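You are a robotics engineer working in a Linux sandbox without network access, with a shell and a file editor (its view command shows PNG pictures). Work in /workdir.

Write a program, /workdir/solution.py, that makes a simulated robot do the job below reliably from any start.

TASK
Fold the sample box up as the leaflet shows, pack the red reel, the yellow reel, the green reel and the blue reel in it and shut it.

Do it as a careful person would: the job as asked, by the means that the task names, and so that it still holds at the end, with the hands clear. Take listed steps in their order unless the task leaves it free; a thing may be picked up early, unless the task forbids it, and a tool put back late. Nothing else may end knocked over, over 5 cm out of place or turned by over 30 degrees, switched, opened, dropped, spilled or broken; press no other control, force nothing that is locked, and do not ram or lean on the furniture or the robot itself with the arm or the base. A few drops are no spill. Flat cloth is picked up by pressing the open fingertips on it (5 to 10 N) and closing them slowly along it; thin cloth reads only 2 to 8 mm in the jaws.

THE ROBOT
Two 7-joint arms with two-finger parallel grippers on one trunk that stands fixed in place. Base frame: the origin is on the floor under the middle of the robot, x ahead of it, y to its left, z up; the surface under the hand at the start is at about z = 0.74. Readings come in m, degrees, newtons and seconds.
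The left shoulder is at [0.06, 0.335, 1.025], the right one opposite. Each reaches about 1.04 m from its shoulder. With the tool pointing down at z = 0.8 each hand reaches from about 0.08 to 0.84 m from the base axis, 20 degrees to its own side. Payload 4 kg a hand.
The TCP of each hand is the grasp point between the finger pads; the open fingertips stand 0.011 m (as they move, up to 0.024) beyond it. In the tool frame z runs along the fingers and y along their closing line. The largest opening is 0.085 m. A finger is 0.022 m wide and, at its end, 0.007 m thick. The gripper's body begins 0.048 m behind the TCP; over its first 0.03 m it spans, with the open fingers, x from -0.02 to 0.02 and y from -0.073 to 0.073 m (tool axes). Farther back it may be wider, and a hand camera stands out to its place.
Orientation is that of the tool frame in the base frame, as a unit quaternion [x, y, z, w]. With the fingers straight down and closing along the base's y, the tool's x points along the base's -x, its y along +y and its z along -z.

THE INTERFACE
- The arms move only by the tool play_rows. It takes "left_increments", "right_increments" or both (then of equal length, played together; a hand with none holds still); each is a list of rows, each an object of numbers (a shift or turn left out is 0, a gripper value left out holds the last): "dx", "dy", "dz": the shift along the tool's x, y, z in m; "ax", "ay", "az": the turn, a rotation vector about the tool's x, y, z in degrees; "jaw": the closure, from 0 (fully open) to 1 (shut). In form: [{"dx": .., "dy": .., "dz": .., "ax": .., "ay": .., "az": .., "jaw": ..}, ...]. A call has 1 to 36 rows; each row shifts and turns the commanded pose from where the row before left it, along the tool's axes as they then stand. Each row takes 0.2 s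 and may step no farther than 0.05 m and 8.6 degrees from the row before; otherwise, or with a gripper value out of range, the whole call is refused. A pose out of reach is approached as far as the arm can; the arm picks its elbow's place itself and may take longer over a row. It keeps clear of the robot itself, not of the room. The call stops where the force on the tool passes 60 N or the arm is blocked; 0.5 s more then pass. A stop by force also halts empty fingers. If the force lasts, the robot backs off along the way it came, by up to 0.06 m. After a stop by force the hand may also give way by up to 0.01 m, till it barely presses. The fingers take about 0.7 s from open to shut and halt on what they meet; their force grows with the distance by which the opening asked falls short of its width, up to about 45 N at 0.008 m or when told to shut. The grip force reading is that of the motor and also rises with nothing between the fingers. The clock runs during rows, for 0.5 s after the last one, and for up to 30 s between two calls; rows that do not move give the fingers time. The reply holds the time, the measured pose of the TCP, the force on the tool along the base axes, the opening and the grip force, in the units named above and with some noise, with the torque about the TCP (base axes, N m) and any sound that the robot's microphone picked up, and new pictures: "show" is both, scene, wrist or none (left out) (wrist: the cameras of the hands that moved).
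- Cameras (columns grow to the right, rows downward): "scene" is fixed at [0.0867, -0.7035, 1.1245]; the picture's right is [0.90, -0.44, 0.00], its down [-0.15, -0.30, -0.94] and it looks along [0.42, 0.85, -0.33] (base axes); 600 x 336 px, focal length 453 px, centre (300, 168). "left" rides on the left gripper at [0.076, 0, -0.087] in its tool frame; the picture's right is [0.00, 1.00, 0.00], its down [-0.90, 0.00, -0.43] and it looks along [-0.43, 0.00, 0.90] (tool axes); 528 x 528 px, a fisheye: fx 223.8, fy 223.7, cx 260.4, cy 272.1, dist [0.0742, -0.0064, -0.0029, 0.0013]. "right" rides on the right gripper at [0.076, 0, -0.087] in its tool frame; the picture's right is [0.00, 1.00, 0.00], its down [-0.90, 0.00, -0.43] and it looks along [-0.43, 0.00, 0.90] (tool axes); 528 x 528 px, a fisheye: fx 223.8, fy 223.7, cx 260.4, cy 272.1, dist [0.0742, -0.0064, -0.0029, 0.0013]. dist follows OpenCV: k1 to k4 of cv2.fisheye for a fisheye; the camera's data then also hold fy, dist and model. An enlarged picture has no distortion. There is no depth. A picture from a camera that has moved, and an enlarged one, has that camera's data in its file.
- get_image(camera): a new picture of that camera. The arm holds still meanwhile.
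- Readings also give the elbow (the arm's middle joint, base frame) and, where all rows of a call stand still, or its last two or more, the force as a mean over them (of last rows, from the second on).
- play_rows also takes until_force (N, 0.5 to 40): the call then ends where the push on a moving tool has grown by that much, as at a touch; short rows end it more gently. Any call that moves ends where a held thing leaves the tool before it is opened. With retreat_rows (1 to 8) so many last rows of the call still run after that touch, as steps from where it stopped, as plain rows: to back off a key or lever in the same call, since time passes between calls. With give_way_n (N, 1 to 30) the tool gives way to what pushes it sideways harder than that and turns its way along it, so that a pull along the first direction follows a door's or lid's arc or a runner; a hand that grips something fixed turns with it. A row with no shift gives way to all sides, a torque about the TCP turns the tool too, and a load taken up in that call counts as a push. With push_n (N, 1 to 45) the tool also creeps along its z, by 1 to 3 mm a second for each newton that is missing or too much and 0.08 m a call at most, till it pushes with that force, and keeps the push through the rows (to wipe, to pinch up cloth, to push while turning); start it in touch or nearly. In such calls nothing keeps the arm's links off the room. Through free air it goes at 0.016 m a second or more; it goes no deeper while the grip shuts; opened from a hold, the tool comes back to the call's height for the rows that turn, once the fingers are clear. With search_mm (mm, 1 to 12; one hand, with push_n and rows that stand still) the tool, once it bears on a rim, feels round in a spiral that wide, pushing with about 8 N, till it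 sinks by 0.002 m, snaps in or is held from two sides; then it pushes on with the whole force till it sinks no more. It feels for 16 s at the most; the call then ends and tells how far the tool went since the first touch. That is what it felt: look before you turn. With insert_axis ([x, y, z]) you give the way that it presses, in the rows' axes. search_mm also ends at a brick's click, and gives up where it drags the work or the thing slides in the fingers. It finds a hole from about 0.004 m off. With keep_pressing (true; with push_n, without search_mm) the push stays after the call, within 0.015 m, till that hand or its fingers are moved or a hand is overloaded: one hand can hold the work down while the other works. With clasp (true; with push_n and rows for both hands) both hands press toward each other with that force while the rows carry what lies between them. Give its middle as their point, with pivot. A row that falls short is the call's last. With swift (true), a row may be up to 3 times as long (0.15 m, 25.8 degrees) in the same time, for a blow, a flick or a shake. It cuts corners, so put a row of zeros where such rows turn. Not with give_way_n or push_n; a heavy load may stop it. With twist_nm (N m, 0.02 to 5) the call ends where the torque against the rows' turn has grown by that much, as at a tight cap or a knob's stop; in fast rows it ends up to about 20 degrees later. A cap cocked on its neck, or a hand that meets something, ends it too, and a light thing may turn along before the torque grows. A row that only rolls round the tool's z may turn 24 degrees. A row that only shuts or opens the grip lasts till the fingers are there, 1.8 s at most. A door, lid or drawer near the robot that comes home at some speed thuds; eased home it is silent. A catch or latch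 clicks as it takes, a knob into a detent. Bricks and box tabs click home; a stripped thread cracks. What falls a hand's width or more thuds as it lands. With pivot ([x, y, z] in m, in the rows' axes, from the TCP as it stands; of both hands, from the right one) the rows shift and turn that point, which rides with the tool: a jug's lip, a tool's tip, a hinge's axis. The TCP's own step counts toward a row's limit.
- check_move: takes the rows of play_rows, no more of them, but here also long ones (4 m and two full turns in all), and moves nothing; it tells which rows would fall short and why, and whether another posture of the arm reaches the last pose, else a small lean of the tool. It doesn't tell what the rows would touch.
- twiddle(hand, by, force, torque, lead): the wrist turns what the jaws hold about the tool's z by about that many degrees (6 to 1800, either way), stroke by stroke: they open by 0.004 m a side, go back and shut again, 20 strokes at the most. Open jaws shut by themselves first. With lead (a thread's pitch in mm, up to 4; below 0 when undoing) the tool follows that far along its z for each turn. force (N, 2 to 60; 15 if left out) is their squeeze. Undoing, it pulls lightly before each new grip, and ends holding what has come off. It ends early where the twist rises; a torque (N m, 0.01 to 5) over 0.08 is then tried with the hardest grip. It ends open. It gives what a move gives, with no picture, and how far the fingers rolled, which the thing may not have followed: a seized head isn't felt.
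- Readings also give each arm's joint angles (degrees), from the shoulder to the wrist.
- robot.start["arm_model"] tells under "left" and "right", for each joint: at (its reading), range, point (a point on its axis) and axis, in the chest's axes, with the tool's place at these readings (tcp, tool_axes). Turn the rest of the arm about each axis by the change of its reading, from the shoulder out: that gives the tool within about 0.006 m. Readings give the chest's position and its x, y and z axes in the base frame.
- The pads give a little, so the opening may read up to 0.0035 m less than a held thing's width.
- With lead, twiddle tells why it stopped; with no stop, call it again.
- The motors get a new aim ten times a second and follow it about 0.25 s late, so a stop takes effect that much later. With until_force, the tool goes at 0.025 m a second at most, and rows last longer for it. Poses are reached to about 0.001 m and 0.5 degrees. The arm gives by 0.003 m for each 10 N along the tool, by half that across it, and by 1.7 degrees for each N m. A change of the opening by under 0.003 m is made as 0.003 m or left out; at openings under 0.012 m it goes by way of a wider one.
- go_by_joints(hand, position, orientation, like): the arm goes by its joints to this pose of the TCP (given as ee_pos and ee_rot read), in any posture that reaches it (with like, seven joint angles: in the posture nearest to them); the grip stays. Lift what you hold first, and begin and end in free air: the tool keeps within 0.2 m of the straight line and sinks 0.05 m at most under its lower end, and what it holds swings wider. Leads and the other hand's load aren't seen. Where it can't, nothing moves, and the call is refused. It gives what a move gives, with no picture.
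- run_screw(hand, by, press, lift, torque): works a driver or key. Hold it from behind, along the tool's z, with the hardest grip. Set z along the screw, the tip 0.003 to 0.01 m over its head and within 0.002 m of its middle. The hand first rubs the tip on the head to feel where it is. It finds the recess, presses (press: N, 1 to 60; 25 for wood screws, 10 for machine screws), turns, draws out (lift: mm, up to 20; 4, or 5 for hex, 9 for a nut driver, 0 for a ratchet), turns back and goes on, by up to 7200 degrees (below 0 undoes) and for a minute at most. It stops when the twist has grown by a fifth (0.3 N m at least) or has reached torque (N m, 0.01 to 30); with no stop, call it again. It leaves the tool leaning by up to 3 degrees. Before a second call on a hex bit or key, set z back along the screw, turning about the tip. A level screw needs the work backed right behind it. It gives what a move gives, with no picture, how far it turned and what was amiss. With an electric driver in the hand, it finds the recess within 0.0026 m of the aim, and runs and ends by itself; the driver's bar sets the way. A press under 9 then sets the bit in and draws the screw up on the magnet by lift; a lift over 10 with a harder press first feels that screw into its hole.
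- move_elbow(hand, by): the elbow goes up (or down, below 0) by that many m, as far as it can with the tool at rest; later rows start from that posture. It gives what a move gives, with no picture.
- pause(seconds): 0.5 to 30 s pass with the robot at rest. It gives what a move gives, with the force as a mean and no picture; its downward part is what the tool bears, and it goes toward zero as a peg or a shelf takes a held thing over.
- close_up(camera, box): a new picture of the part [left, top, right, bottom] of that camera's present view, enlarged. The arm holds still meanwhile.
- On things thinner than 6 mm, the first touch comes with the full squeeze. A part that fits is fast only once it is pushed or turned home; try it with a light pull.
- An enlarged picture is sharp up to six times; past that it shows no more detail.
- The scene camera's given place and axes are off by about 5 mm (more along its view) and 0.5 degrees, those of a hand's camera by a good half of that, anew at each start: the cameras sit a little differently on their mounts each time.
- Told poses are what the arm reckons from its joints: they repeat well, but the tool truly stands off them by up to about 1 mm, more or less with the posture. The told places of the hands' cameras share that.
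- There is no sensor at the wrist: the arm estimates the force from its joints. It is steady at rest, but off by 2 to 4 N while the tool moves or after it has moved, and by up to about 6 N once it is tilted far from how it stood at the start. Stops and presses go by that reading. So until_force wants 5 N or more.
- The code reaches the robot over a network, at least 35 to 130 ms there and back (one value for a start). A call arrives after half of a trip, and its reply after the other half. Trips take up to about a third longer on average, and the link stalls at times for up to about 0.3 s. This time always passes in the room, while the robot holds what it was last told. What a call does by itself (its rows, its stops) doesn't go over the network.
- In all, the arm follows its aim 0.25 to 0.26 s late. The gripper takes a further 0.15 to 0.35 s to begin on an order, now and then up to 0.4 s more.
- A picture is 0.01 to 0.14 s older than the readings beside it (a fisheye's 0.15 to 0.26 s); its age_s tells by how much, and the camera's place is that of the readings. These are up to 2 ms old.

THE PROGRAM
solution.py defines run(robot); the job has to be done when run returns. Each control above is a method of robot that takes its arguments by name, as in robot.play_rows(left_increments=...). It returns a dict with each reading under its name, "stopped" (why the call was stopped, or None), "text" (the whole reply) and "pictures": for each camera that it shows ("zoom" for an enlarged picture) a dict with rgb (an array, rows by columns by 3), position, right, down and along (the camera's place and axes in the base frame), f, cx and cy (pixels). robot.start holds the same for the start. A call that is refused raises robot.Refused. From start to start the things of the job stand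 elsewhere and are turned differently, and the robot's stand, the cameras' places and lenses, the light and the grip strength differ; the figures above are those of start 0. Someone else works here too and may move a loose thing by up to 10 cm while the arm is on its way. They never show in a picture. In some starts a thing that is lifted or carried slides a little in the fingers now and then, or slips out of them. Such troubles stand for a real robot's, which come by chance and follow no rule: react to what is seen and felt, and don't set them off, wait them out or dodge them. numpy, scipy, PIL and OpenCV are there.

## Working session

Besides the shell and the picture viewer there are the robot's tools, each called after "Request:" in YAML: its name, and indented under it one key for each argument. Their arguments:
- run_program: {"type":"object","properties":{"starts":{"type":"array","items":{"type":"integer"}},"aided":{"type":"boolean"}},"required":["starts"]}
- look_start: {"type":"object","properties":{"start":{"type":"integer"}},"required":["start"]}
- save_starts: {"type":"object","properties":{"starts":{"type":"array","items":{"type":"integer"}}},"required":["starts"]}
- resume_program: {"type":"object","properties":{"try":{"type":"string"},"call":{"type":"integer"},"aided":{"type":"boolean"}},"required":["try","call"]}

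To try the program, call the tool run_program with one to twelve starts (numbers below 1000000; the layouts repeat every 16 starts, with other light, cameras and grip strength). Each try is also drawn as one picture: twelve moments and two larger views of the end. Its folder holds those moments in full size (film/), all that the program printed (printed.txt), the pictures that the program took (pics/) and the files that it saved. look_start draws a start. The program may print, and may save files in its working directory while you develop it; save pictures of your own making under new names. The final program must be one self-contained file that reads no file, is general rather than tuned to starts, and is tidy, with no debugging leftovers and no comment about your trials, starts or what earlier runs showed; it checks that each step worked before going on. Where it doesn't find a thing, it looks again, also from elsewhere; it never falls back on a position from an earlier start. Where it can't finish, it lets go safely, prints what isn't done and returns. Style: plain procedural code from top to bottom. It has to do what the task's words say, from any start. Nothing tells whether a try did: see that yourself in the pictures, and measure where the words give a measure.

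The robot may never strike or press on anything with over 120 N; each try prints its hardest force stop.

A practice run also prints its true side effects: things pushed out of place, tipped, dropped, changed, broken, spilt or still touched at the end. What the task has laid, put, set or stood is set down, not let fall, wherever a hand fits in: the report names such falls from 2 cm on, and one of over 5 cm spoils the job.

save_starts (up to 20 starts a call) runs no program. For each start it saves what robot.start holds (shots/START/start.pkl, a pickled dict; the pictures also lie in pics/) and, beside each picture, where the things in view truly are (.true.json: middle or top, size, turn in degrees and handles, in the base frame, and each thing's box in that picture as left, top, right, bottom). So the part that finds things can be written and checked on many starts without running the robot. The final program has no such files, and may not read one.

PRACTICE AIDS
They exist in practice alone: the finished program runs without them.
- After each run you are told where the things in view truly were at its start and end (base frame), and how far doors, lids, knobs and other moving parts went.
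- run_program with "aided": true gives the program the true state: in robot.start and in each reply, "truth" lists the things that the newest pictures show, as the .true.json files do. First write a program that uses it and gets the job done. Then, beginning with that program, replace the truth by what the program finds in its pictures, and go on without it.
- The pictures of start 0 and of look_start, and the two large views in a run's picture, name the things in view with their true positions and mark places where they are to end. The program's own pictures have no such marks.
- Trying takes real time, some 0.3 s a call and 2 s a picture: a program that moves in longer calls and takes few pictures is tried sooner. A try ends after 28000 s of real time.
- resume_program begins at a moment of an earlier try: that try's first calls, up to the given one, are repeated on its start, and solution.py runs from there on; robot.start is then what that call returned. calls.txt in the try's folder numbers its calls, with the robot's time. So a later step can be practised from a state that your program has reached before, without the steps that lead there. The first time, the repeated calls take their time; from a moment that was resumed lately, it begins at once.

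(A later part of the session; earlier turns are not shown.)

Request:
run_program:
  starts: [100,101,102,103,104,105,106,107,108,109,110,111]

```text
start 100: the program ran to its end; ended at 893 s after 388 calls; force stops 0; side effects: none; picture: runs/068_start100/film.png
truly, at the start (base frame, m): sample box middle [0.389, -0.105, 0.741], turned 13.0 degrees; red reel middle [0.565, 0.143, 0.751], turned -115.0 degrees; sample box inside top [0.389, -0.104, 0.743], turned 13.0 degrees; yellow reel middle [0.671, 0.136, 0.751], turned 32.0 degrees; green reel middle [0.614, 0.029, 0.751], turned -52.0 degrees; blue reel middle [0.622, -0.132, 0.751], turned -41.0 degrees; sample box right front ear middle [0.523, -0.195, 0.741], turned to -0.0 degrees (shut 90.0, open 0.0); sample box right lid wing middle [0.437, 0.141, 0.741], turned to 0.0 degrees (shut 90.0, open 0.0); sample box right side middle [0.497, -0.081, 0.741], turned to 0.0 degrees (shut 90.0, open 0.0); sample box front wall middle [0.415, -0.218, 0.741], turned to -0.0 degrees (shut 90.0, open 0.0); sample box wall top middle [0.421, -0.245, 0.741], turned to -0.0 degrees (shut 90.0, open 0.0); sample box inner wall middle [0.427, -0.271, 0.741], turned to 0.0 degrees (shut 90.0, open 0.0); sample box lid flap middle [0.316, 0.219, 0.741], turned to 0.0 degrees (shut 90.0, open 0.0); sample box lid middle [0.339, 0.115, 0.741], turned to 0.0 degrees (shut 90.0, open 0.0); sample box right back ear middle [0.472, 0.032, 0.741], turned to 0.0 degrees (shut 90.0, open 0.0); alcohol bottle middle [0.375, -0.395, 0.783], turned -90.0 degrees
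truly, at the end (base frame, m): sample box middle [0.393, -0.104, 0.741], turned 13.0 degrees; sample box inside top [0.393, -0.102, 0.743], turned 13.0 degrees; sample box left lid wing middle [0.313, -0.118, 0.769], turned to 93.0 degrees (shut 90.0, open 0.0); sample box lid middle [0.391, -0.097, 0.787], turned to 93.9 degrees (shut 90.0, open 0.0); sample box left side middle [0.309, -0.124, 0.766], turned to 89.8 degrees (shut 90.0, open 0.0); sample box back wall middle [0.372, -0.014, 0.766], turned to 87.5 degrees (shut 90.0, open 0.0); sample box wall top middle [0.413, -0.19, 0.789], turned to 91.2 degrees (shut 90.0, open 0.0); alcohol bottle middle [0.375, -0.395, 0.783], turned -90.0 degrees; sample box front wall middle [0.414, -0.194, 0.766], turned to 89.4 degrees (shut 90.0, open 0.0); sample box inner wall middle [0.412, -0.187, 0.766], turned to 88.0 degrees (shut 90.0, open 0.0); sample box lid flap middle [0.411, -0.182, 0.766], turned to 85.8 degrees (shut 90.0, open 0.0); sample box right lid wing middle [0.47, -0.082, 0.769], turned to 95.4 degrees (shut 90.0, open 0.0); sample box right side middle [0.477, -0.085, 0.766], turned to 91.0 degrees (shut 90.0, open 0.0); teal caddy middle [0.545, -0.465, 0.753], turned -90.0 degrees; needle case middle [0.375, -0.465, 0.775], turned -90.0 degrees; grease pot middle [0.31, -0.429, 0.763], turned -90.0 degrees
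truly, parts that move: sample box right front ear turns from 90 (shut) to 0 (open) degrees: -0 at the start, -68.5 to 146.5 on the way, 89.6 at the end; sample box right lid wing turns from 90 (shut) to 0 (open) degrees: 0 at the start, 0 to 159.8 on the way, 95.4 at the end; sample box right side turns from 90 (shut) to 0 (open) degrees: 0 at the start, 0 to 157.7 on the way, 91 at the end; sample box front wall turns from 90 (shut) to 0 (open) degrees: -0 at the start, -0.1 to 90.6 on the way, 89.4 at the end; sample box wall top turns from 90 (shut) to 0 (open) degrees: -0 at the start, -0 to 98.6 on the way, 91.2 at the end; sample box inner wall turns from 90 (shut) to 0 (open) degrees: 0 at the start, 0 to 109 on the way, 88 at the end; sample box lid flap turns from 90 (shut) to 0 (open) degrees: 0 at the start, 0 to 127.8 on the way, 85.8 at the end; sample box lid turns from 90 (shut) to 0 (open) degrees: 0 at the start, -1.4 to 93.9 on the way, 93.9 at the end
The box is folded, packed and shut.

start 101: the program ran to its end; ended at 937 s after 422 calls; force stops 0; side effects: none; picture: runs/068_start101/film.png
truly, at the start (base frame, m): sample box middle [0.366, -0.037, 0.741], turned 16.0 degrees; red reel middle [0.567, 0.166, 0.751], turned 114.0 degrees; sample box inside top [0.366, -0.035, 0.743], turned 16.0 degrees; yellow reel middle [0.554, 0.064, 0.751], turned -102.0 degrees; green reel middle [0.567, -0.015, 0.751], turned 8.0 degrees; blue reel middle [0.587, -0.145, 0.751], turned -19.0 degrees; sample box right front ear middle [0.505, -0.119, 0.741], turned to -0.0 degrees (shut 90.0, open 0.0); sample box inner wall middle [0.413, -0.2, 0.741], turned to 0.0 degrees (shut 90.0, open 0.0); sample box wall top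 middle [0.406, -0.175, 0.741], turned to -0.0 degrees (shut 90.0, open 0.0); sample box front wall middle [0.398, -0.148, 0.741], turned to -0.0 degrees (shut 90.0, open 0.0); sample box right side middle [0.473, -0.006, 0.741], turned to 0.0 degrees (shut 90.0, open 0.0); sample box right lid wing middle [0.4, 0.211, 0.741], turned to 0.0 degrees (shut 90.0, open 0.0); alcohol bottle middle [0.325, -0.345, 0.783], turned -90.0 degrees; sample box right back ear middle [0.441, 0.104, 0.741], turned to 0.0 degrees (shut 90.0, open 0.0); sample box left front ear middle [0.292, -0.18, 0.741], turned to -0.0 degrees (shut 90.0, open 0.0); teal caddy middle [0.495, -0.415, 0.753], turned -90.0 degrees
truly, at the end (base frame, m): sample box middle [0.387, -0.112, 0.741], turned 15.0 degrees; sample box inside top [0.386, -0.11, 0.743], turned 15.0 degrees; sample box left lid wing middle [0.308, -0.129, 0.767], turned to 93.4 degrees (shut 90.0, open 0.0); sample box lid middle [0.385, -0.105, 0.786], turned to 94.6 degrees (shut 90.0, open 0.0); sample box left side middle [0.304, -0.135, 0.766], turned to 90.8 degrees (shut 90.0, open 0.0); sample box back wall middle [0.362, -0.022, 0.766], turned to 87.5 degrees (shut 90.0, open 0.0); sample box wall top middle [0.41, -0.197, 0.79], turned to 89.8 degrees (shut 90.0, open 0.0); teal caddy middle [0.495, -0.415, 0.753], turned -90.0 degrees; sample box front wall middle [0.411, -0.2, 0.766], turned to 89.4 degrees (shut 90.0, open 0.0); sample box inner wall middle [0.409, -0.193, 0.766], turned to 89.3 degrees (shut 90.0, open 0.0); sample box lid flap middle [0.408, -0.189, 0.763], turned to 85.1 degrees (shut 90.0, open 0.0); sample box right lid wing middle [0.463, -0.086, 0.767], turned to 95.0 degrees (shut 90.0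, open 0.0); alcohol bottle middle [0.325, -0.345, 0.783], turned -90.0 degrees; sample box right side middle [0.47, -0.089, 0.766], turned to 90.8 degrees (shut 90.0, open 0.0); needle case middle [0.325, -0.415, 0.775], turned -90.0 degrees; oil dropper middle [0.325, -0.48, 0.779], turned -90.0 degrees
truly, parts that move: sample box right front ear turns from 90 (shut) to 0 (open) degrees: -0 at the start, -61.7 to 148.2 on the way, 89.6 at the end; sample box inner wall turns from 90 (shut) to 0 (open) degrees: 0 at the start, 0 to 109.4 on the way, 89.3 at the end; sample box wall top turns from 90 (shut) to 0 (open) degrees: -0 at the start, -0 to 98.9 on the way, 89.8 at the end; sample box front wall turns from 90 (shut) to 0 (open) degrees: -0 at the start, -0.1 to 90.5 on the way, 89.4 at the end; sample box right side turns from 90 (shut) to 0 (open) degrees: 0 at the start, 0 to 155.7 on the way, 90.8 at the end; sample box right lid wing turns from 90 (shut) to 0 (open) degrees: 0 at the start, 0 to 159.2 on the way, 95 at the end; sample box right back ear turns from 90 (shut) to 0 (open) degrees: 0 at the start, -61.7 to 145.1 on the way, 89.5 at the end; sample box left front ear turns from 90 (shut) to 0 (open) degrees: -0 at the start, -59.2 to 147.4 on the way, 89.6 at the end
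setback: the yellow reel is not where it was
The box is folded, packed and shut.

start 102: the program ran to its end; ended at 887 s after 381 calls; force stops 0; side effects: none; picture: runs/068_start102/film.png
truly, at the start (base frame, m): sample box middle [0.378, -0.068, 0.741], turned -11.0 degrees; red reel middle [0.603, 0.073, 0.751], turned 157.0 degrees; sample box inside top [0.379, -0.066, 0.743], turned -11.0 degrees; yellow reel middle [0.61, 0.2, 0.751], turned 110.0 degrees; green reel middle [0.59, -0.034, 0.751], turned 73.0 degrees; blue reel middle [0.578, -0.173, 0.751], turned -165.0 degrees; sample box right lid wing middle [0.522, 0.138, 0.741], turned to 0.0 degrees (shut 90.0, open 0.0); sample box lid middle [0.422, 0.154, 0.741], turned to 0.0 degrees (shut 90.0, open 0.0); sample box lid flap middle [0.443, 0.258, 0.741], turned to 0.0 degrees (shut 90.0, open 0.0); sample box right front ear middle [0.464, -0.204, 0.741], turned to -0.0 degrees (shut 90.0, open 0.0); sample box right back ear middle [0.509, 0.024, 0.741], turned to 0.0 degrees (shut 90.0, open 0.0); sample box back wall middle [0.401, 0.046, 0.741], turned to -0.0 degrees (shut 90.0, open 0.0); sample box left lid wing middle [0.324, 0.177, 0.741], turned to 0.0 degrees (shut 90.0, open 0.0); alcohol bottle middle [0.325, -0.345, 0.783], turned -90.0 degrees; sample box wall top middle [0.351, -0.208, 0.741], turned to -0.0 degrees (shut 90.0, open 0.0); sample box inner wall middle [0.346, -0.235, 0.741], turned to 0.0 degrees (shut 90.0, open 0.0)
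truly, at the end (base frame, m): sample box middle [0.38, -0.065, 0.741], turned -11.0 degrees; sample box inside top [0.38, -0.063, 0.743], turned -11.0 degrees; sample box left lid wing middle [0.302, -0.045, 0.769], turned to 94.6 degrees (shut 90.0, open 0.0); sample box lid middle [0.381, -0.058, 0.788], turned to 93.5 degrees (shut 90.0, open 0.0); sample box left side middle [0.295, -0.048, 0.766], turned to 89.6 degrees (shut 90.0, open 0.0); alcohol bottle middle [0.325, -0.345, 0.783], turned -90.0 degrees; sample box back wall middle [0.398, 0.026, 0.766], turned to 87.4 degrees (shut 90.0, open 0.0); sample box wall top middle [0.363, -0.152, 0.789], turned to 91.6 degrees (shut 90.0, open 0.0); needle case middle [0.325, -0.415, 0.775], turned -90.0 degrees; sample box left front ear middle [0.307, -0.14, 0.766], turned to 89.6 degrees (shut 90.0, open 0.0); sample box front wall middle [0.362, -0.155, 0.766], turned to 89.4 degrees (shut 90.0, open 0.0); sample box lid flap middle [0.364, -0.143, 0.767], turned to 86.2 degrees (shut 90.0, open 0.0); sample box inner wall middle [0.364, -0.148, 0.766], turned to 87.5 degrees (shut 90.0, open 0.0); grease pot middle [0.26, -0.379, 0.763], turned -90.0 degrees; sample box right lid wing middle [0.46, -0.076, 0.769], turned to 94.8 degrees (shut 90.0, open 0.0); sample box right side middle [0.465, -0.081, 0.766], turned to 90.2 degrees (shut 90.0, open 0.0)
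truly, parts that move: sample box right lid wing turns from 90 (shut) to 0 (open) degrees: 0 at the start, 0 to 159 on the way, 94.8 at the end; sample box lid turns from 90 (shut) to 0 (open) degrees: 0 at the start, -1.1 to 93.5 on the way, 93.5 at the end; sample box lid flap turns from 90 (shut) to 0 (open) degrees: 0 at the start, 0 to 127.6 on the way, 86.2 at the end; sample box right front ear turns from 90 (shut) to 0 (open) degrees: -0 at the start, -68.5 to 147.4 on the way, 89.6 at the end; sample box right back ear turns from 90 (shut) to 0 (open) degrees: 0 at the start, -68.5 to 143.4 on the way, 89.4 at the end; sample box back wall turns from 90 (shut) to 0 (open) degrees: -0 at the start, -0.2 to 90.5 on the way, 87.4 at the end; sample box left lid wing turns from 90 (shut) to 0 (open) degrees: 0 at the start, 0 to 158.7 on the way, 94.6 at the end; sample box wall top turns from 90 (shut) to 0 (open) degrees: -0 at the start, -0 to 98.5 on the way, 91.6 at the end
The box is folded, packed and shut.

start 103: the program ran to its end; ended at 895 s after 384 calls; force stops 0; side effects: none; picture: runs/068_start103/film.png
truly, at the start (base frame, m): sample box middle [0.371, 0.014, 0.741], turned -8.0 degrees; red reel middle [0.618, 0.178, 0.751], turned 93.0 degrees; sample box inside top [0.372, 0.016, 0.743], turned -8.0 degrees; yellow reel middle [0.621, 0.096, 0.751], turned -72.0 degrees; green reel middle [0.604, -0.005, 0.751], turned 173.0 degrees; blue reel middle [0.554, -0.167, 0.751], turned -87.0 degrees; sample box right lid wing middle [0.502, 0.227, 0.741], turned to 0.0 degrees (shut 90.0, open 0.0); sample box lid middle [0.402, 0.238, 0.741], turned to 0.0 degrees (shut 90.0, open 0.0); sample box right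 back ear middle [0.497, 0.113, 0.741], turned to 0.0 degrees (shut 90.0, open 0.0); sample box back wall middle [0.387, 0.129, 0.741], turned to -0.0 degrees (shut 90.0, open 0.0); sample box lid flap middle [0.417, 0.343, 0.741], turned to 0.0 degrees (shut 90.0, open 0.0); sample box right front ear middle [0.465, -0.118, 0.741], turned to -0.0 degrees (shut 90.0, open 0.0); alcohol bottle middle [0.325, -0.345, 0.783], turned -90.0 degrees; sample box left lid wing middle [0.303, 0.255, 0.741], turned to 0.0 degrees (shut 90.0, open 0.0); sample box inner wall middle [0.348, -0.155, 0.741], turned to 0.0 degrees (shut 90.0, open 0.0); sample box wall top middle [0.352, -0.128, 0.741], turned to -0.0 degrees (shut 90.0, open 0.0)
truly, at the end (base frame, m): sample box middle [0.37, -0.007, 0.741], turned -8.0 degrees; sample box inside top [0.37, -0.005, 0.743], turned -8.0 degrees; sample box left lid wing middle [0.291, 0.009, 0.77], turned to 94.8 degrees (shut 90.0, open 0.0); sample box lid middle [0.371, 0.001, 0.788], turned to 93.3 degrees (shut 90.0, open 0.0); sample box left side middle [0.284, 0.006, 0.766], turned to 90.2 degrees (shut 90.0, open 0.0); sample box back wall middle [0.383, 0.085, 0.766], turned to 87.4 degrees (shut 90.0, open 0.0); alcohol bottle middle [0.325, -0.345, 0.783], turned -90.0 degrees; sample box wall top middle [0.357, -0.094, 0.789], turned to 91.4 degrees (shut 90.0, open 0.0); sample box front wall middle [0.356, -0.097, 0.766], turned to 89.4 degrees (shut 90.0, open 0.0); sample box lid flap middle [0.358, -0.086, 0.768], turned to 86.4 degrees (shut 90.0, open 0.0); sample box inner wall middle [0.358, -0.09, 0.766], turned to 87.7 degrees (shut 90.0, open 0.0); sample box right lid wing middle [0.45, -0.014, 0.77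], turned to 95.3 degrees (shut 90.0, open 0.0); sample box right side middle [0.455, -0.019, 0.766], turned to 90.1 degrees (shut 90.0, open 0.0); needle case middle [0.325, -0.415, 0.775], turned -90.0 degrees; grease pot middle [0.26, -0.379, 0.763], turned -90.0 degrees; teal caddy middle [0.495, -0.415, 0.753], turned -90.0 degrees
truly, parts that move: sample box right lid wing turns from 90 (shut) to 0 (open) degrees: 0 at the start, 0 to 159.7 on the way, 95.3 at the end; sample box lid turns from 90 (shut) to 0 (open) degrees: 0 at the start, -1.2 to 93.3 on the way, 93.3 at the end; sample box right back ear turns from 90 (shut) to 0 (open) degrees: 0 at the start, -70.5 to 146.5 on the way, 89.4 at the end; sample box back wall turns from 90 (shut) to 0 (open) degrees: -0 at the start, -0.2 to 90.5 on the way, 87.4 at the end; sample box lid flap turns from 90 (shut) to 0 (open) degrees: 0 at the start, 0 to 125.5 on the way, 86.4 at the end; sample box right front ear turns from 90 (shut) to 0 (open) degrees: -0 at the start, -70.5 to 144.8 on the way, 89.6 at the end; sample box left lid wing turns from 90 (shut) to 0 (open) degrees: 0 at the start, 0 to 159 on the way, 94.8 at the end; sample box inner wall turns from 90 (shut) to 0 (open) degrees: 0 at the start, 0 to 108.2 on the way, 87.7 at the end
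The box is folded, packed and shut.

start 104: the program ran to its end; ended at 881 s after 382 calls; force stops 0; side effects: none; picture: runs/068_start104/film.png
truly, at the start (base frame, m): sample box middle [0.376, -0.035, 0.741], turned 5.0 degrees; red reel middle [0.639, 0.201, 0.751], turned 100.0 degrees; sample box inside top [0.376, -0.033, 0.743], turned 5.0 degrees; yellow reel middle [0.58, -0.24, 0.751], turned -127.0 degrees; green reel middle [0.609, -0.018, 0.751], turned -164.0 degrees; blue reel middle [0.589, -0.099, 0.751], turned 11.0 degrees; alcohol bottle middle [0.375, -0.395, 0.783], turned -90.0 degrees; teal caddy middle [0.545, -0.465, 0.753], turned -90.0 degrees; needle case middle [0.375, -0.465, 0.775], turned -90.0 degrees; sample box inner wall middle [0.391, -0.204, 0.741], turned to 0.0 degrees (shut 90.0, open 0.0); sample box right front ear middle [0.497, -0.142, 0.741], turned to -0.0 degrees (shut 90.0, open 0.0); sample box right back ear middle [0.476, 0.09, 0.741], turned to 0.0 degrees (shut 90.0, open 0.0); sample box wall top middle [0.389, -0.177, 0.741], turned to -0.0 degrees (shut 90.0, open 0.0); grease pot middle [0.31, -0.429, 0.763], turned -90.0 degrees; oil dropper middle [0.375, -0.53, 0.779], turned -90.0 degrees; sample box back wall middle [0.366, 0.081, 0.741], turned to -0.0 degrees (shut 90.0, open 0.0)
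truly, at the end (base frame, m): sample box middle [0.379, -0.033, 0.741], turned 5.0 degrees; sample box inside top [0.379, -0.031, 0.743], turned 5.0 degrees; sample box left lid wing middle [0.298, -0.036, 0.769], turned to 93.4 degrees (shut 90.0, open 0.0); sample box lid middle [0.378, -0.026, 0.788], turned to 93.7 degrees (shut 90.0, open 0.0); sample box left side middle [0.292, -0.04, 0.766], turned to 89.8 degrees (shut 90.0, open 0.0); sample box back wall middle [0.371, 0.059, 0.766], turned to 87.5 degrees (shut 90.0, open 0.0); sample box wall top middle [0.386, -0.121, 0.789], turned to 91.2 degrees (shut 90.0, open 0.0); sample box front wall middle [0.386, -0.125, 0.766], turned to 89.4 degrees (shut 90.0, open 0.0); sample box inner wall middle [0.386, -0.118, 0.766], turned to 87.9 degrees (shut 90.0, open 0.0); alcohol bottle middle [0.375, -0.395, 0.783], turned -90.0 degrees; sample box lid flap middle [0.385, -0.113, 0.766], turned to 86.0 degrees (shut 90.0, open 0.0); sample box right lid wing middle [0.459, -0.022, 0.769], turned to 94.0 degrees (shut 90.0, open 0.0); sample box right side middle [0.465, -0.026, 0.766], turned to 90.9 degrees (shut 90.0, open 0.0); needle case middle [0.375, -0.465, 0.775], turned -90.0 degrees; grease pot middle [0.31, -0.429, 0.763], turned -90.0 degrees; teal caddy middle [0.545, -0.465, 0.753], turned -90.0 degrees
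truly, parts that move: sample box inner wall turns from 90 (shut) to 0 (open) degrees: 0 at the start, 0 to 108.9 on the way, 87.9 at the end; sample box right front ear turns from 90 (shut) to 0 (open) degrees: -0 at the start, -65 to 147.4 on the way, 89.6 at the end; sample box right back ear turns from 90 (shut) to 0 (open) degrees: 0 at the start, -65 to 146.3 on the way, 89.5 at the end; sample box wall top turns from 90 (shut) to 0 (open) degrees: -0 at the start, -0 to 98.5 on the way, 91.2 at the end; sample box back wall turns from 90 (shut) to 0 (open) degrees: -0 at the start, -0.2 to 90.5 on the way, 87.5 at the end; sample box lid turns from 90 (shut) to 0 (open) degrees: 0 at the start, -1.3 to 93.7 on the way, 93.7 at the end; sample box front wall turns from 90 (shut) to 0 (open) degrees: -0 at the start, -0.1 to 90.5 on the way, 89.4 at the end; sample box right lid wing turns from 90 (shut) to 0 (open) degrees: 0 at the start, 0 to 158 on the way, 94 at the end
The box is folded, packed and shut.

start 105: the program ran to its end; ended at 996 s after 426 calls; force stops 0; side effects: none; picture: runs/068_start105/film.png
truly, at the start (base frame, m): sample box middle [0.435, -0.053, 0.741], turned 30.0 degrees; red reel middle [0.658, 0.193, 0.751], turned -110.0 degrees; sample box inside top [0.434, -0.052, 0.743], turned 30.0 degrees; yellow reel middle [0.7, 0.027, 0.751], turned -130.0 degrees; green reel middle [0.722, -0.059, 0.751], turned -78.0 degrees; blue reel middle [0.715, -0.171, 0.751], turned -72.0 degrees; alcohol bottle middle [0.425, -0.345, 0.783], turned -90.0 degrees; needle case middle [0.425, -0.415, 0.775], turned -90.0 degrees; sample box inner wall middle [0.521, -0.2, 0.741], turned to -0.0 degrees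 (shut 90.0, open 0.0); teal caddy middle [0.595, -0.415, 0.753], turned -90.0 degrees; sample box wall top middle [0.508, -0.177, 0.741], turned to -0.0 degrees (shut 90.0, open 0.0); sample box front wall middle [0.494, -0.153, 0.741], turned to -0.0 degrees (shut 90.0, open 0.0); grease pot middle [0.36, -0.379, 0.763], turned -90.0 degrees; oil dropper middle [0.425, -0.48, 0.779], turned -90.0 degrees; sample box left front ear middle [0.399, -0.21, 0.741], turned to -0.0 degrees (shut 90.0, open 0.0); nozzle tube middle [0.36, -0.451, 0.77], turned -90.0 degrees
truly, at the end (base frame, m): sample box middle [0.465, -0.105, 0.741], turned 30.0 degrees; sample box inside top [0.464, -0.103, 0.743], turned 30.0 degrees; sample box left lid wing middle [0.392, -0.141, 0.768], turned to 93.5 degrees (shut 90.0, open 0.0); sample box lid middle [0.461, -0.098, 0.787], turned to 94.0 degrees (shut 90.0, open 0.0); sample box left side middle [0.39, -0.147, 0.766], turned to 91.2 degrees (shut 90.0, open 0.0); sample box back wall middle [0.419, -0.024, 0.766], turned to 87.5 degrees (shut 90.0, open 0.0); sample box wall top middle [0.509, -0.181, 0.79], turned to 88.9 degrees (shut 90.0, open 0.0); sample box front wall middle [0.51, -0.184, 0.766], turned to 89.4 degrees (shut 90.0, open 0.0); sample box inner wall middle [0.507, -0.178, 0.766], turned to 90.3 degrees (shut 90.0, open 0.0); sample box lid flap middle [0.505, -0.174, 0.765], turned to 85.7 degrees (shut 90.0, open 0.0); teal caddy middle [0.595, -0.415, 0.753], turned -90.0 degrees; sample box right lid wing middle [0.532, -0.061, 0.768], turned to 95.1 degrees (shut 90.0, open 0.0); sample box right side middle [0.54, -0.061, 0.766], turned to 89.8 degrees (shut 90.0, open 0.0); alcohol bottle middle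 [0.425, -0.345, 0.783], turned -90.0 degrees; needle case middle [0.425, -0.415, 0.775], turned -90.0 degrees; grease pot middle [0.36, -0.379, 0.763], turned -90.0 degrees
truly, parts that move: sample box inner wall turns from 90 (shut) to 0 (open) degrees: -0 at the start, -0 to 109.8 on the way, 90.3 at the end; sample box wall top turns from 90 (shut) to 0 (open) degrees: -0 at the start, -0 to 98.6 on the way, 88.9 at the end; sample box front wall turns from 90 (shut) to 0 (open) degrees: -0 at the start, -0 to 90.5 on the way, 89.4 at the end; sample box left front ear turns from 90 (shut) to 0 (open) degrees: -0 at the start, -63.8 to 146.6 on the way, 89.6 at the end; sample box right lid wing turns from 90 (shut) to 0 (open) degrees: 0 at the start, 0 to 159.3 on the way, 95.1 at the end; sample box right front ear turns from 90 (shut) to 0 (open) degrees: -0 at the start, -47.4 to 147.6 on the way, 89.6 at the end; sample box right back ear turns from 90 (shut) to 0 (open) degrees: 0 at the start, -47.4 to 146 on the way, 89.4 at the end; sample box lid turns from 90 (shut) to 0 (open) degrees: 0 at the start, -1.1 to 94 on the way, 94 at the end
setback: the yellow reel is not where it was
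The box is folded, packed and shut.

start 106: the program ran to its end; ended at 914 s after 386 calls; force stops 0; side effects: none; picture: runs/068_start106/film.png
truly, at the start (base frame, m): sample box middle [0.441, -0.039, 0.741], turned 14.0 degrees; red reel middle [0.616, 0.246, 0.751], turned 41.0 degrees; sample box inside top [0.441, -0.037, 0.743], turned 14.0 degrees; yellow reel middle [0.657, 0.158, 0.751], turned 168.0 degrees; green reel middle [0.684, -0.002, 0.751], turned 111.0 degrees; blue reel middle [0.665, -0.091, 0.751], turned 53.0 degrees; sample box inner wall middle [0.481, -0.204, 0.741], turned to 0.0 degrees (shut 90.0, open 0.0); sample box wall top middle [0.475, -0.178, 0.741], turned to -0.0 degrees (shut 90.0, open 0.0); sample box front wall middle [0.468, -0.151, 0.741], turned to -0.0 degrees (shut 90.0, open 0.0); sample box right lid wing middle [0.485, 0.208, 0.741], turned to 0.0 degrees (shut 90.0, open 0.0); alcohol bottle middle [0.375, -0.295, 0.783], turned -90.0 degrees; sample box right front ear middle [0.576, -0.127, 0.741], turned to -0.0 degrees (shut 90.0, open 0.0); sample box lid middle [0.388, 0.181, 0.741], turned to 0.0 degrees (shut 90.0, open 0.0); sample box lid flap middle [0.363, 0.284, 0.741], turned to 0.0 degrees (shut 90.0, open 0.0); sample box left front ear middle [0.361, -0.179, 0.741], turned to -0.0 degrees (shut 90.0, open 0.0); sample box right back ear middle [0.521, 0.099, 0.741], turned to 0.0 degrees (shut 90.0, open 0.0)
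truly, at the end (base frame, m): sample box middle [0.441, -0.038, 0.741], turned 13.0 degrees; sample box inside top [0.44, -0.036, 0.743], turned 13.0 degrees; sample box left lid wing middle [0.361, -0.052, 0.769], turned to 93.2 degrees (shut 90.0, open 0.0); sample box lid middle [0.439, -0.031, 0.788], turned to 93.5 degrees (shut 90.0, open 0.0); sample box left side middle [0.357, -0.057, 0.766], turned to 91.3 degrees (shut 90.0, open 0.0); sample box back wall middle [0.42, 0.052, 0.766], turned to 87.5 degrees (shut 90.0, open 0.0); sample box wall top middle [0.461, -0.124, 0.79], turned to 89.8 degrees (shut 90.0, open 0.0); teal caddy middle [0.545, -0.365, 0.753], turned -90.0 degrees; sample box front wall middle [0.461, -0.128, 0.766], turned to 89.4 degrees (shut 90.0, open 0.0); sample box inner wall middle [0.46, -0.121, 0.766], turned to 89.4 degrees (shut 90.0, open 0.0); sample box lid flap middle [0.459, -0.116, 0.767], turned to 86.2 degrees (shut 90.0, open 0.0); sample box right lid wing middle [0.518, -0.016, 0.769], turned to 96.2 degrees (shut 90.0, open 0.0); alcohol bottle middle [0.375, -0.295, 0.783], turned -90.0 degrees; sample box right side middle [0.525, -0.019, 0.766], turned to 90.2 degrees (shut 90.0, open 0.0); needle case middle [0.375, -0.365, 0.775], turned -90.0 degrees; oil dropper middle [0.375, -0.43, 0.779], turned -90.0 degrees
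truly, parts that move: sample box inner wall turns from 90 (shut) to 0 (open) degrees: 0 at the start, 0 to 109.5 on the way, 89.4 at the end; sample box wall top turns from 90 (shut) to 0 (open) degrees: -0 at the start, -0 to 98.7 on the way, 89.8 at the end; sample box front wall turns from 90 (shut) to 0 (open) degrees: -0 at the start, -0 to 90.5 on the way, 89.4 at the end; sample box right lid wing turns from 90 (shut) to 0 (open) degrees: 0 at the start, 0 to 162.1 on the way, 96.2 at the end; sample box right front ear turns from 90 (shut) to 0 (open) degrees: -0 at the start, -65.4 to 145.7 on the way, 89.6 at the end; sample box lid turns from 90 (shut) to 0 (open) degrees: 0 at the start, -1.2 to 93.5 on the way, 93.5 at the end; sample box lid flap turns from 90 (shut) to 0 (open) degrees: 0 at the start, 0 to 127.3 on the way, 86.2 at the end; sample box left front ear turns from 90 (shut) to 0 (open) degrees: -0 at the start, -56.2 to 147.6 on the way, 89.6 at the end
The box is folded, packed and shut.

start 107: the program ran to its end; ended at 919 s after 394 calls; force stops 0; side effects: none; picture: runs/068_start107/film.png
truly, at the start (base frame, m): sample box middle [0.427, -0.003, 0.741], turned -13.0 degrees; red reel middle [0.669, 0.228, 0.751], turned 28.0 degrees; sample box inside top [0.427, -0.002, 0.743], turned -13.0 degrees; yellow reel middle [0.731, 0.089, 0.751], turned 81.0 degrees; green reel middle [0.586, -0.145, 0.751], turned -167.0 degrees; blue reel middle [0.753, -0.197, 0.751], turned -29.0 degrees; sample box lid middle [0.48, 0.217, 0.741], turned to 0.0 degrees (shut 90.0, open 0.0); alcohol bottle middle [0.425, -0.345, 0.783], turned -90.0 degrees; sample box right lid wing middle [0.578, 0.197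, 0.741], turned to 0.0 degrees (shut 90.0, open 0.0); sample box right front ear middle [0.507, -0.143, 0.741], turned to -0.0 degrees (shut 90.0, open 0.0); sample box back wall middle [0.454, 0.109, 0.741], turned to -0.0 degrees (shut 90.0, open 0.0); sample box lid flap middle [0.504, 0.32, 0.741], turned to 0.0 degrees (shut 90.0, open 0.0); sample box inner wall middle [0.387, -0.169, 0.741], turned to 0.0 degrees (shut 90.0, open 0.0); sample box right back ear middle [0.561, 0.083, 0.741], turned to 0.0 degrees (shut 90.0, open 0.0); sample box wall top middle [0.394, -0.142, 0.741], turned to -0.0 degrees (shut 90.0, open 0.0); sample box left lid wing middle [0.382, 0.243, 0.741], turned to 0.0 degrees (shut 90.0, open 0.0)
truly, at the end (base frame, m): sample box middle [0.413, -0.052, 0.741], turned -14.0 degrees; sample box inside top [0.413, -0.05, 0.743], turned -14.0 degrees; alcohol bottle middle [0.425, -0.345, 0.783], turned -90.0 degrees; sample box left lid wing middle [0.335, -0.028, 0.771], turned to 93.5 degrees (shut 90.0, open 0.0); sample box lid middle [0.414, -0.045, 0.789], turned to 92.8 degrees (shut 90.0, open 0.0); sample box left side middle [0.329, -0.031, 0.766], turned to 90.0 degrees (shut 90.0, open 0.0); grease pot middle [0.36, -0.379, 0.763], turned -90.0 degrees; needle case middle [0.425, -0.415, 0.775], turned -90.0 degrees; sample box wall top middle [0.391, -0.138, 0.789], turned to 90.6 degrees (shut 90.0, open 0.0); sample box front wall middle [0.39, -0.141, 0.766], turned to 89.4 degrees (shut 90.0, open 0.0); sample box lid flap middle [0.393, -0.13, 0.769], turned to 86.8 degrees (shut 90.0, open 0.0); sample box inner wall middle [0.392, -0.134, 0.766], turned to 88.5 degrees (shut 90.0, open 0.0); sample box right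 lid wing middle [0.491, -0.068, 0.771], turned to 96.0 degrees (shut 90.0, open 0.0); nozzle tube middle [0.36, -0.451, 0.77], turned -90.0 degrees; sample box right side middle [0.496, -0.073, 0.766], turned to 90.8 degrees (shut 90.0, open 0.0); oil dropper middle [0.425, -0.48, 0.779], turned -90.0 degrees
truly, parts that move: sample box lid turns from 90 (shut) to 0 (open) degrees: 0 at the start, -1.1 to 92.8 on the way, 92.8 at the end; sample box right lid wing turns from 90 (shut) to 0 (open) degrees: 0 at the start, 0 to 162.1 on the way, 96 at the end; sample box right front ear turns from 90 (shut) to 0 (open) degrees: -0 at the start, -68.3 to 147.7 on the way, 89.6 at the end; sample box back wall turns from 90 (shut) to 0 (open) degrees: -0 at the start, -0.2 to 90.5 on the way, 87.4 at the end; sample box lid flap turns from 90 (shut) to 0 (open) degrees: 0 at the start, 0 to 127.4 on the way, 86.8 at the end; sample box inner wall turns from 90 (shut) to 0 (open) degrees: 0 at the start, 0 to 108.9 on the way, 88.5 at the end; sample box right back ear turns from 90 (shut) to 0 (open) degrees: 0 at the start, -68.3 to 145 on the way, 89.5 at the end; sample box wall top turns from 90 (shut) to 0 (open) degrees: -0 at the start, -0 to 98.6 on the way, 90.6 at the end
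The box is folded, packed and shut.

start 108: the program ran to its end; ended at 1036 s after 439 calls; force stops 0; side effects: none; picture: runs/068_start108/film.png
truly, at the start (base frame, m): sample box middle [0.612, 0.008, 0.741], turned -9.0 degrees; red reel middle [0.818, 0.15, 0.751], turned 110.0 degrees; sample box inside top [0.612, 0.009, 0.743], turned -9.0 degrees; yellow reel middle [0.853, 0.01, 0.751], turned 96.0 degrees; green reel middle [0.812, -0.179, 0.751], turned 160.0 degrees; blue reel middle [0.806, -0.075, 0.751], turned -112.0 degrees; sample box left lid wing middle [0.548, 0.25, 0.741], turned to 0.0 degrees (shut 90.0, open 0.0); alcohol bottle middle [0.575, -0.295, 0.783], turned -90.0 degrees; grease pot middle [0.51, -0.329, 0.763], turned -90.0 degrees; sample box left back ear middle [0.521, 0.139, 0.741], turned to 0.0 degrees (shut 90.0, open 0.0); needle case middle [0.575, -0.365, 0.775], turned -90.0 degrees; nozzle tube middle [0.51, -0.401, 0.77], turned -90.0 degrees; sample box lid middle [0.647, 0.231, 0.741], turned to 0.0 degrees (shut 90.0, open 0.0); sample box back wall middle [0.63, 0.122, 0.741], turned to -0.0 degrees (shut 90.0, open 0.0); sample box lid flap middle [0.664, 0.336, 0.741], turned to 0.0 degrees (shut 90.0, open 0.0); sample box inner wall middle [0.586, -0.16, 0.741], turned to 0.0 degrees (shut 90.0, open 0.0)
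truly, at the end (base frame, m): sample box middle [0.527, -0.055, 0.741], turned -10.0 degrees; sample box inside top [0.527, -0.053, 0.743], turned -10.0 degrees; alcohol bottle middle [0.575, -0.295, 0.783], turned -90.0 degrees; sample box left lid wing middle [0.448, -0.037, 0.77], turned to 93.0 degrees (shut 90.0, open 0.0); sample box lid middle [0.528, -0.048, 0.789], turned to 92.8 degrees (shut 90.0, open 0.0); sample box left side middle [0.442, -0.04, 0.766], turned to 90.6 degrees (shut 90.0, open 0.0); needle case middle [0.575, -0.365, 0.775], turned -90.0 degrees; grease pot middle [0.51, -0.329, 0.763], turned -90.0 degrees; sample box back wall middle [0.543, 0.036, 0.766], turned to 87.4 degrees (shut 90.0, open 0.0); nozzle tube middle [0.51, -0.401, 0.77], turned -90.0 degrees; sample box wall top middle [0.512, -0.142, 0.79], turned to 89.5 degrees (shut 90.0, open 0.0); oil dropper middle [0.575, -0.43, 0.779], turned -90.0 degrees; sample box front wall middle [0.511, -0.145, 0.766], turned to 89.4 degrees (shut 90.0, open 0.0); sample box lid flap middle [0.513, -0.134, 0.769], turned to 86.8 degrees (shut 90.0, open 0.0); sample box inner wall middle [0.512, -0.138, 0.766], turned to 89.7 degrees (shut 90.0, open 0.0); sample box right lid wing middle [0.607, -0.065, 0.771], turned to 95.8 degrees (shut 90.0, open 0.0)
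truly, parts that move: sample box left lid wing turns from 90 (shut) to 0 (open) degrees: 0 at the start, 0 to 156 on the way, 93 at the end; sample box left back ear turns from 90 (shut) to 0 (open) degrees: 0 at the start, -53.5 to 146.9 on the way, 89.4 at the end; sample box lid turns from 90 (shut) to 0 (open) degrees: 0 at the start, -3.4 to 92.8 on the way, 92.8 at the end; sample box back wall turns from 90 (shut) to 0 (open) degrees: -0 at the start, -0.2 to 87.4 on the way, 87.4 at the end; sample box lid flap turns from 90 (shut) to 0 (open) degrees: 0 at the start, 0 to 128.4 on the way, 86.8 at the end; sample box inner wall turns from 90 (shut) to 0 (open) degrees: 0 at the start, 0 to 109.1 on the way, 89.7 at the end; sample box front wall turns from 90 (shut) to 0 (open) degrees: -0 at the start, -0 to 90.6 on the way, 89.4 at the end; sample box wall top turns from 90 (shut) to 0 (open) degrees: -0 at the start, -0 to 98.5 on the way, 89.5 at the end
the arm keeps its posture: it found no way there; nothing moved
setback: the yellow reel is not where it was
The box is folded, packed and shut.

start 109: the program ran to its end; ended at 912 s after 382 calls; force stops 0; side effects: none; picture: runs/068_start109/film.png
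truly, at the start (base frame, m): sample box middle [0.357, -0.071, 0.741], turned -11.0 degrees; red reel middle [0.63, 0.213, 0.751], turned 51.0 degrees; sample box inside top [0.358, -0.069, 0.743], turned -11.0 degrees; yellow reel middle [0.615, 0.057, 0.751], turned -60.0 degrees; green reel middle [0.518, 0.276, 0.751], turned 33.0 degrees; blue reel middle [0.633, -0.038, 0.751], turned 104.0 degrees; sample box lid flap middle [0.42, 0.255, 0.741], turned to 0.0 degrees (shut 90.0, open 0.0); sample box right side middle [0.466, -0.092, 0.741], turned to 0.0 degrees (shut 90.0, open 0.0); sample box right front ear middle [0.444, -0.207, 0.741], turned to -0.0 degrees (shut 90.0, open 0.0); sample box right lid wing middle [0.5, 0.135, 0.741], turned to 0.0 degrees (shut 90.0, open 0.0); sample box lid middle [0.4, 0.151, 0.741], turned to 0.0 degrees (shut 90.0, open 0.0); sample box right back ear middle [0.488, 0.021, 0.741], turned to 0.0 degrees (shut 90.0, open 0.0); sample box front wall middle [0.336, -0.185, 0.741], turned to -0.0 degrees (shut 90.0, open 0.0); sample box wall top middle [0.33, -0.211, 0.741], turned to -0.0 degrees (shut 90.0, open 0.0); sample box left lid wing middle [0.302, 0.173, 0.741], turned to 0.0 degrees (shut 90.0, open 0.0); sample box inner wall middle [0.325, -0.238, 0.741], turned to 0.0 degrees (shut 90.0, open 0.0)
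truly, at the end (base frame, m): sample box middle [0.36, -0.068, 0.741], turned -11.0 degrees; sample box inside top [0.36, -0.066, 0.743], turned -11.0 degrees; alcohol bottle middle [0.325, -0.345, 0.783], turned -90.0 degrees; sample box left lid wing middle [0.281, -0.048, 0.769], turned to 92.2 degrees (shut 90.0, open 0.0); sample box lid middle [0.361, -0.061, 0.788], turned to 93.6 degrees (shut 90.0, open 0.0); sample box left side middle [0.275, -0.051, 0.766], turned to 89.8 degrees (shut 90.0, open 0.0); sample box back wall middle [0.377, 0.023, 0.766], turned to 87.5 degrees (shut 90.0, open 0.0); needle case middle [0.325, -0.415, 0.775], turned -90.0 degrees; sample box wall top middle [0.343, -0.155, 0.789], turned to 91.5 degrees (shut 90.0, open 0.0); grease pot middle [0.26, -0.379, 0.763], turned -90.0 degrees; sample box front wall middle [0.342, -0.158, 0.766], turned to 89.4 degrees (shut 90.0, open 0.0); sample box lid flap middle [0.345, -0.146, 0.767], turned to 86.1 degrees (shut 90.0, open 0.0); sample box inner wall middle [0.344, -0.151, 0.766], turned to 87.7 degrees (shut 90.0, open 0.0); sample box right lid wing middle [0.439, -0.079, 0.769], turned to 95.5 degrees (shut 90.0, open 0.0); sample box right side middle [0.444, -0.084, 0.766], turned to 90.8 degrees (shut 90.0, open 0.0); oil dropper middle [0.325, -0.48, 0.779], turned -90.0 degrees
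truly, parts that move: sample box lid flap turns from 90 (shut) to 0 (open) degrees: 0 at the start, 0 to 129.2 on the way, 86.1 at the end; sample box right side turns from 90 (shut) to 0 (open) degrees: 0 at the start, 0 to 157.6 on the way, 90.8 at the end; sample box right front ear turns from 90 (shut) to 0 (open) degrees: -0 at the start, -68.3 to 146.4 on the way, 89.6 at the end; sample box right lid wing turns from 90 (shut) to 0 (open) degrees: 0 at the start, 0 to 160 on the way, 95.5 at the end; sample box lid turns from 90 (shut) to 0 (open) degrees: 0 at the start, -2 to 93.6 on the way, 93.6 at the end; sample box right back ear turns from 90 (shut) to 0 (open) degrees: 0 at the start, -68.2 to 144.7 on the way, 89.5 at the end; sample box front wall turns from 90 (shut) to 0 (open) degrees: -0 at the start, -0.1 to 90.6 on the way, 89.4 at the end; sample box wall top turns from 90 (shut) to 0 (open) degrees: -0 at the start, -0 to 98.5 on the way, 91.5 at the end
The box is folded, packed and shut.

start 110: the program ran to its end; ended at 904 s after 392 calls; force stops 0; side effects: none; picture: runs/068_start110/film.png
truly, at the start (base frame, m): sample box middle [0.411, 0.006, 0.741], turned -8.0 degrees; red reel middle [0.723, 0.3, 0.751], turned -128.0 degrees; sample box inside top [0.411, 0.008, 0.743], turned -8.0 degrees; yellow reel middle [0.642, 0.123, 0.751], turned 61.0 degrees; green reel middle [0.624, 0.026, 0.751], turned -130.0 degrees; blue reel middle [0.598, -0.073, 0.751], turned 12.0 degrees; sample box lid middle [0.442, 0.23, 0.741], turned to 0.0 degrees (shut 90.0, open 0.0); sample box right lid wing middle [0.542, 0.219, 0.741], turned to 0.0 degrees (shut 90.0, open 0.0); sample box lid flap middle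 [0.457, 0.335, 0.741], turned to 0.0 degrees (shut 90.0, open 0.0); sample box right front ear middle [0.504, -0.126, 0.741], turned to -0.0 degrees (shut 90.0, open 0.0); sample box back wall middle [0.427, 0.121, 0.741], turned to -0.0 degrees (shut 90.0, open 0.0); sample box right back ear middle [0.536, 0.105, 0.741], turned to 0.0 degrees (shut 90.0, open 0.0); sample box right side middle [0.52, -0.009, 0.741], turned to 0.0 degrees (shut 90.0, open 0.0); sample box left lid wing middle [0.343, 0.247, 0.741], turned to 0.0 degrees (shut 90.0, open 0.0); sample box front wall middle [0.394, -0.109, 0.741], turned to -0.0 degrees (shut 90.0, open 0.0); sample box wall top middle [0.391, -0.136, 0.741], turned to -0.0 degrees (shut 90.0, open 0.0)
truly, at the end (base frame, m): sample box middle [0.406, -0.031, 0.741], turned -8.0 degrees; sample box inside top [0.406, -0.03, 0.743], turned -8.0 degrees; alcohol bottle middle [0.375, -0.295, 0.783], turned -90.0 degrees; sample box left lid wing middle [0.327, -0.015, 0.77], turned to 93.5 degrees (shut 90.0, open 0.0); sample box lid middle [0.407, -0.024, 0.789], turned to 93.0 degrees (shut 90.0, open 0.0); sample box left side middle [0.32, -0.019, 0.766], turned to 89.9 degrees (shut 90.0, open 0.0); sample box back wall middle [0.42, 0.06, 0.766], turned to 87.4 degrees (shut 90.0, open 0.0); needle case middle [0.375, -0.365, 0.775], turned -90.0 degrees; sample box wall top middle [0.393, -0.119, 0.789], turned to 90.8 degrees (shut 90.0, open 0.0); grease pot middle [0.31, -0.329, 0.763], turned -90.0 degrees; sample box left front ear middle [0.337, -0.11, 0.766], turned to 89.6 degrees (shut 90.0, open 0.0); sample box front wall middle [0.393, -0.122, 0.766], turned to 89.4 degrees (shut 90.0, open 0.0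); sample box lid flap middle [0.394, -0.111, 0.769], turned to 86.6 degrees (shut 90.0, open 0.0); sample box inner wall middle [0.394, -0.115, 0.766], turned to 88.3 degrees (shut 90.0, open 0.0); sample box right lid wing middle [0.486, -0.039, 0.77], turned to 94.6 degrees (shut 90.0, open 0.0); oil dropper middle [0.375, -0.43, 0.779], turned -90.0 degrees
truly, parts that move: sample box lid turns from 90 (shut) to 0 (open) degrees: 0 at the start, -1.2 to 93 on the way, 93 at the end; sample box right lid wing turns from 90 (shut) to 0 (open) degrees: 0 at the start, 0 to 158.6 on the way, 94.6 at the end; sample box lid flap turns from 90 (shut) to 0 (open) degrees: 0 at the start, 0 to 127.2 on the way, 86.6 at the end; sample box right front ear turns from 90 (shut) to 0 (open) degrees: -0 at the start, -67.4 to 147.5 on the way, 89.6 at the end; sample box back wall turns from 90 (shut) to 0 (open) degrees: -0 at the start, -0.2 to 90.5 on the way, 87.4 at the end; sample box right back ear turns from 90 (shut) to 0 (open) degrees: 0 at the start, -67.4 to 144.4 on the way, 89.4 at the end; sample box right side turns from 90 (shut) to 0 (open) degrees: 0 at the start, 0 to 157.5 on the way, 90.5 at the end; sample box left lid wing turns from 90 (shut) to 0 (open) degrees: 0 at the start, 0 to 156.8 on the way, 93.5 at the end
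The box is folded, packed and shut.

start 111: the program ran to its end; ended at 925 s after 382 calls; force stops 0; side effects: none; picture: runs/068_start111/film.png
truly, at the start (base frame, m): sample box middle [0.377, -0.04, 0.741], turned -10.0 degrees; red reel middle [0.666, 0.064, 0.751], turned -107.0 degrees; sample box inside top [0.377, -0.038, 0.743], turned -10.0 degrees; yellow reel middle [0.667, -0.289, 0.751], turned -166.0 degrees; green reel middle [0.716, -0.104, 0.751], turned -171.0 degrees; blue reel middle [0.569, -0.147, 0.751], turned -81.0 degrees; sample box right back ear middle [0.505, 0.055, 0.741], turned to 0.0 degrees (shut 90.0, open 0.0); sample box right lid wing middle [0.515, 0.169, 0.741], turned to 0.0 degrees (shut 90.0, open 0.0); sample box back wall middle [0.396, 0.074, 0.741], turned to -0.0 degrees (shut 90.0, open 0.0); alcohol bottle middle [0.375, -0.395, 0.783], turned -90.0 degrees; sample box lid middle [0.415, 0.183, 0.741], turned to 0.0 degrees (shut 90.0, open 0.0); sample box right side middle [0.486, -0.059, 0.741], turned to 0.0 degrees (shut 90.0, open 0.0); sample box right front ear middle [0.465, -0.174, 0.741], turned to -0.0 degrees (shut 90.0, open 0.0); sample box inner wall middle [0.347, -0.207, 0.741], turned to 0.0 degrees (shut 90.0, open 0.0); sample box wall top middle [0.352, -0.181, 0.741], turned to -0.0 degrees (shut 90.0, open 0.0); needle case middle [0.375, -0.465, 0.775], turned -90.0 degrees
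truly, at the end (base frame, m): sample box middle [0.38, -0.038, 0.741], turned -10.0 degrees; sample box inside top [0.381, -0.036, 0.743], turned -10.0 degrees; sample box left lid wing middle [0.301, -0.019, 0.769], turned to 93.4 degrees (shut 90.0, open 0.0); sample box lid middle [0.382, -0.031, 0.788], turned to 93.5 degrees (shut 90.0, open 0.0); sample box left side middle [0.295, -0.023, 0.766], turned to 89.9 degrees (shut 90.0, open 0.0); sample box back wall middle [0.397, 0.053, 0.766], turned to 87.4 degrees (shut 90.0, open 0.0); alcohol bottle middle [0.375, -0.395, 0.783], turned -90.0 degrees; sample box wall top middle [0.365, -0.125, 0.789], turned to 91.5 degrees (shut 90.0, open 0.0); sample box front wall middle [0.364, -0.128, 0.766], turned to 89.4 degrees (shut 90.0, open 0.0); sample box inner wall middle [0.365, -0.121, 0.766], turned to 87.6 degrees (shut 90.0, open 0.0); sample box lid flap middle [0.366, -0.117, 0.767], turned to 86.2 degrees (shut 90.0, open 0.0); sample box right lid wing middle [0.46, -0.048, 0.769], turned to 96.0 degrees (shut 90.0, open 0.0); sample box right side middle [0.465, -0.053, 0.766], turned to 90.1 degrees (shut 90.0, open 0.0); grease pot middle [0.31, -0.429, 0.763], turned -90.0 degrees; needle case middle [0.375, -0.465, 0.775], turned -90.0 degrees; nozzle tube middle [0.31, -0.501, 0.77], turned -90.0 degrees
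truly, parts that move: sample box right back ear turns from 90 (shut) to 0 (open) degrees: 0 at the start, -54.2 to 144 on the way, 89.4 at the end; sample box right lid wing turns from 90 (shut) to 0 (open) degrees: 0 at the start, 0 to 162.7 on the way, 96 at the end; sample box back wall turns from 90 (shut) to 0 (open) degrees: -0 at the start, -0.2 to 90.5 on the way, 87.4 at the end; sample box lid turns from 90 (shut) to 0 (open) degrees: 0 at the start, -2.3 to 93.5 on the way, 93.5 at the end; sample box right side turns from 90 (shut) to 0 (open) degrees: 0 at the start, 0 to 153.5 on the way, 90.1 at the end; sample box right front ear turns from 90 (shut) to 0 (open) degrees: -0 at the start, -54.3 to 147 on the way, 89.6 at the end; sample box inner wall turns from 90 (shut) to 0 (open) degrees: 0 at the start, 0 to 108.9 on the way, 87.6 at the end; sample box wall top turns from 90 (shut) to 0 (open) degrees: -0 at the start, -0 to 98.4 on the way, 91.5 at the end
The box is folded, packed and shut.
```

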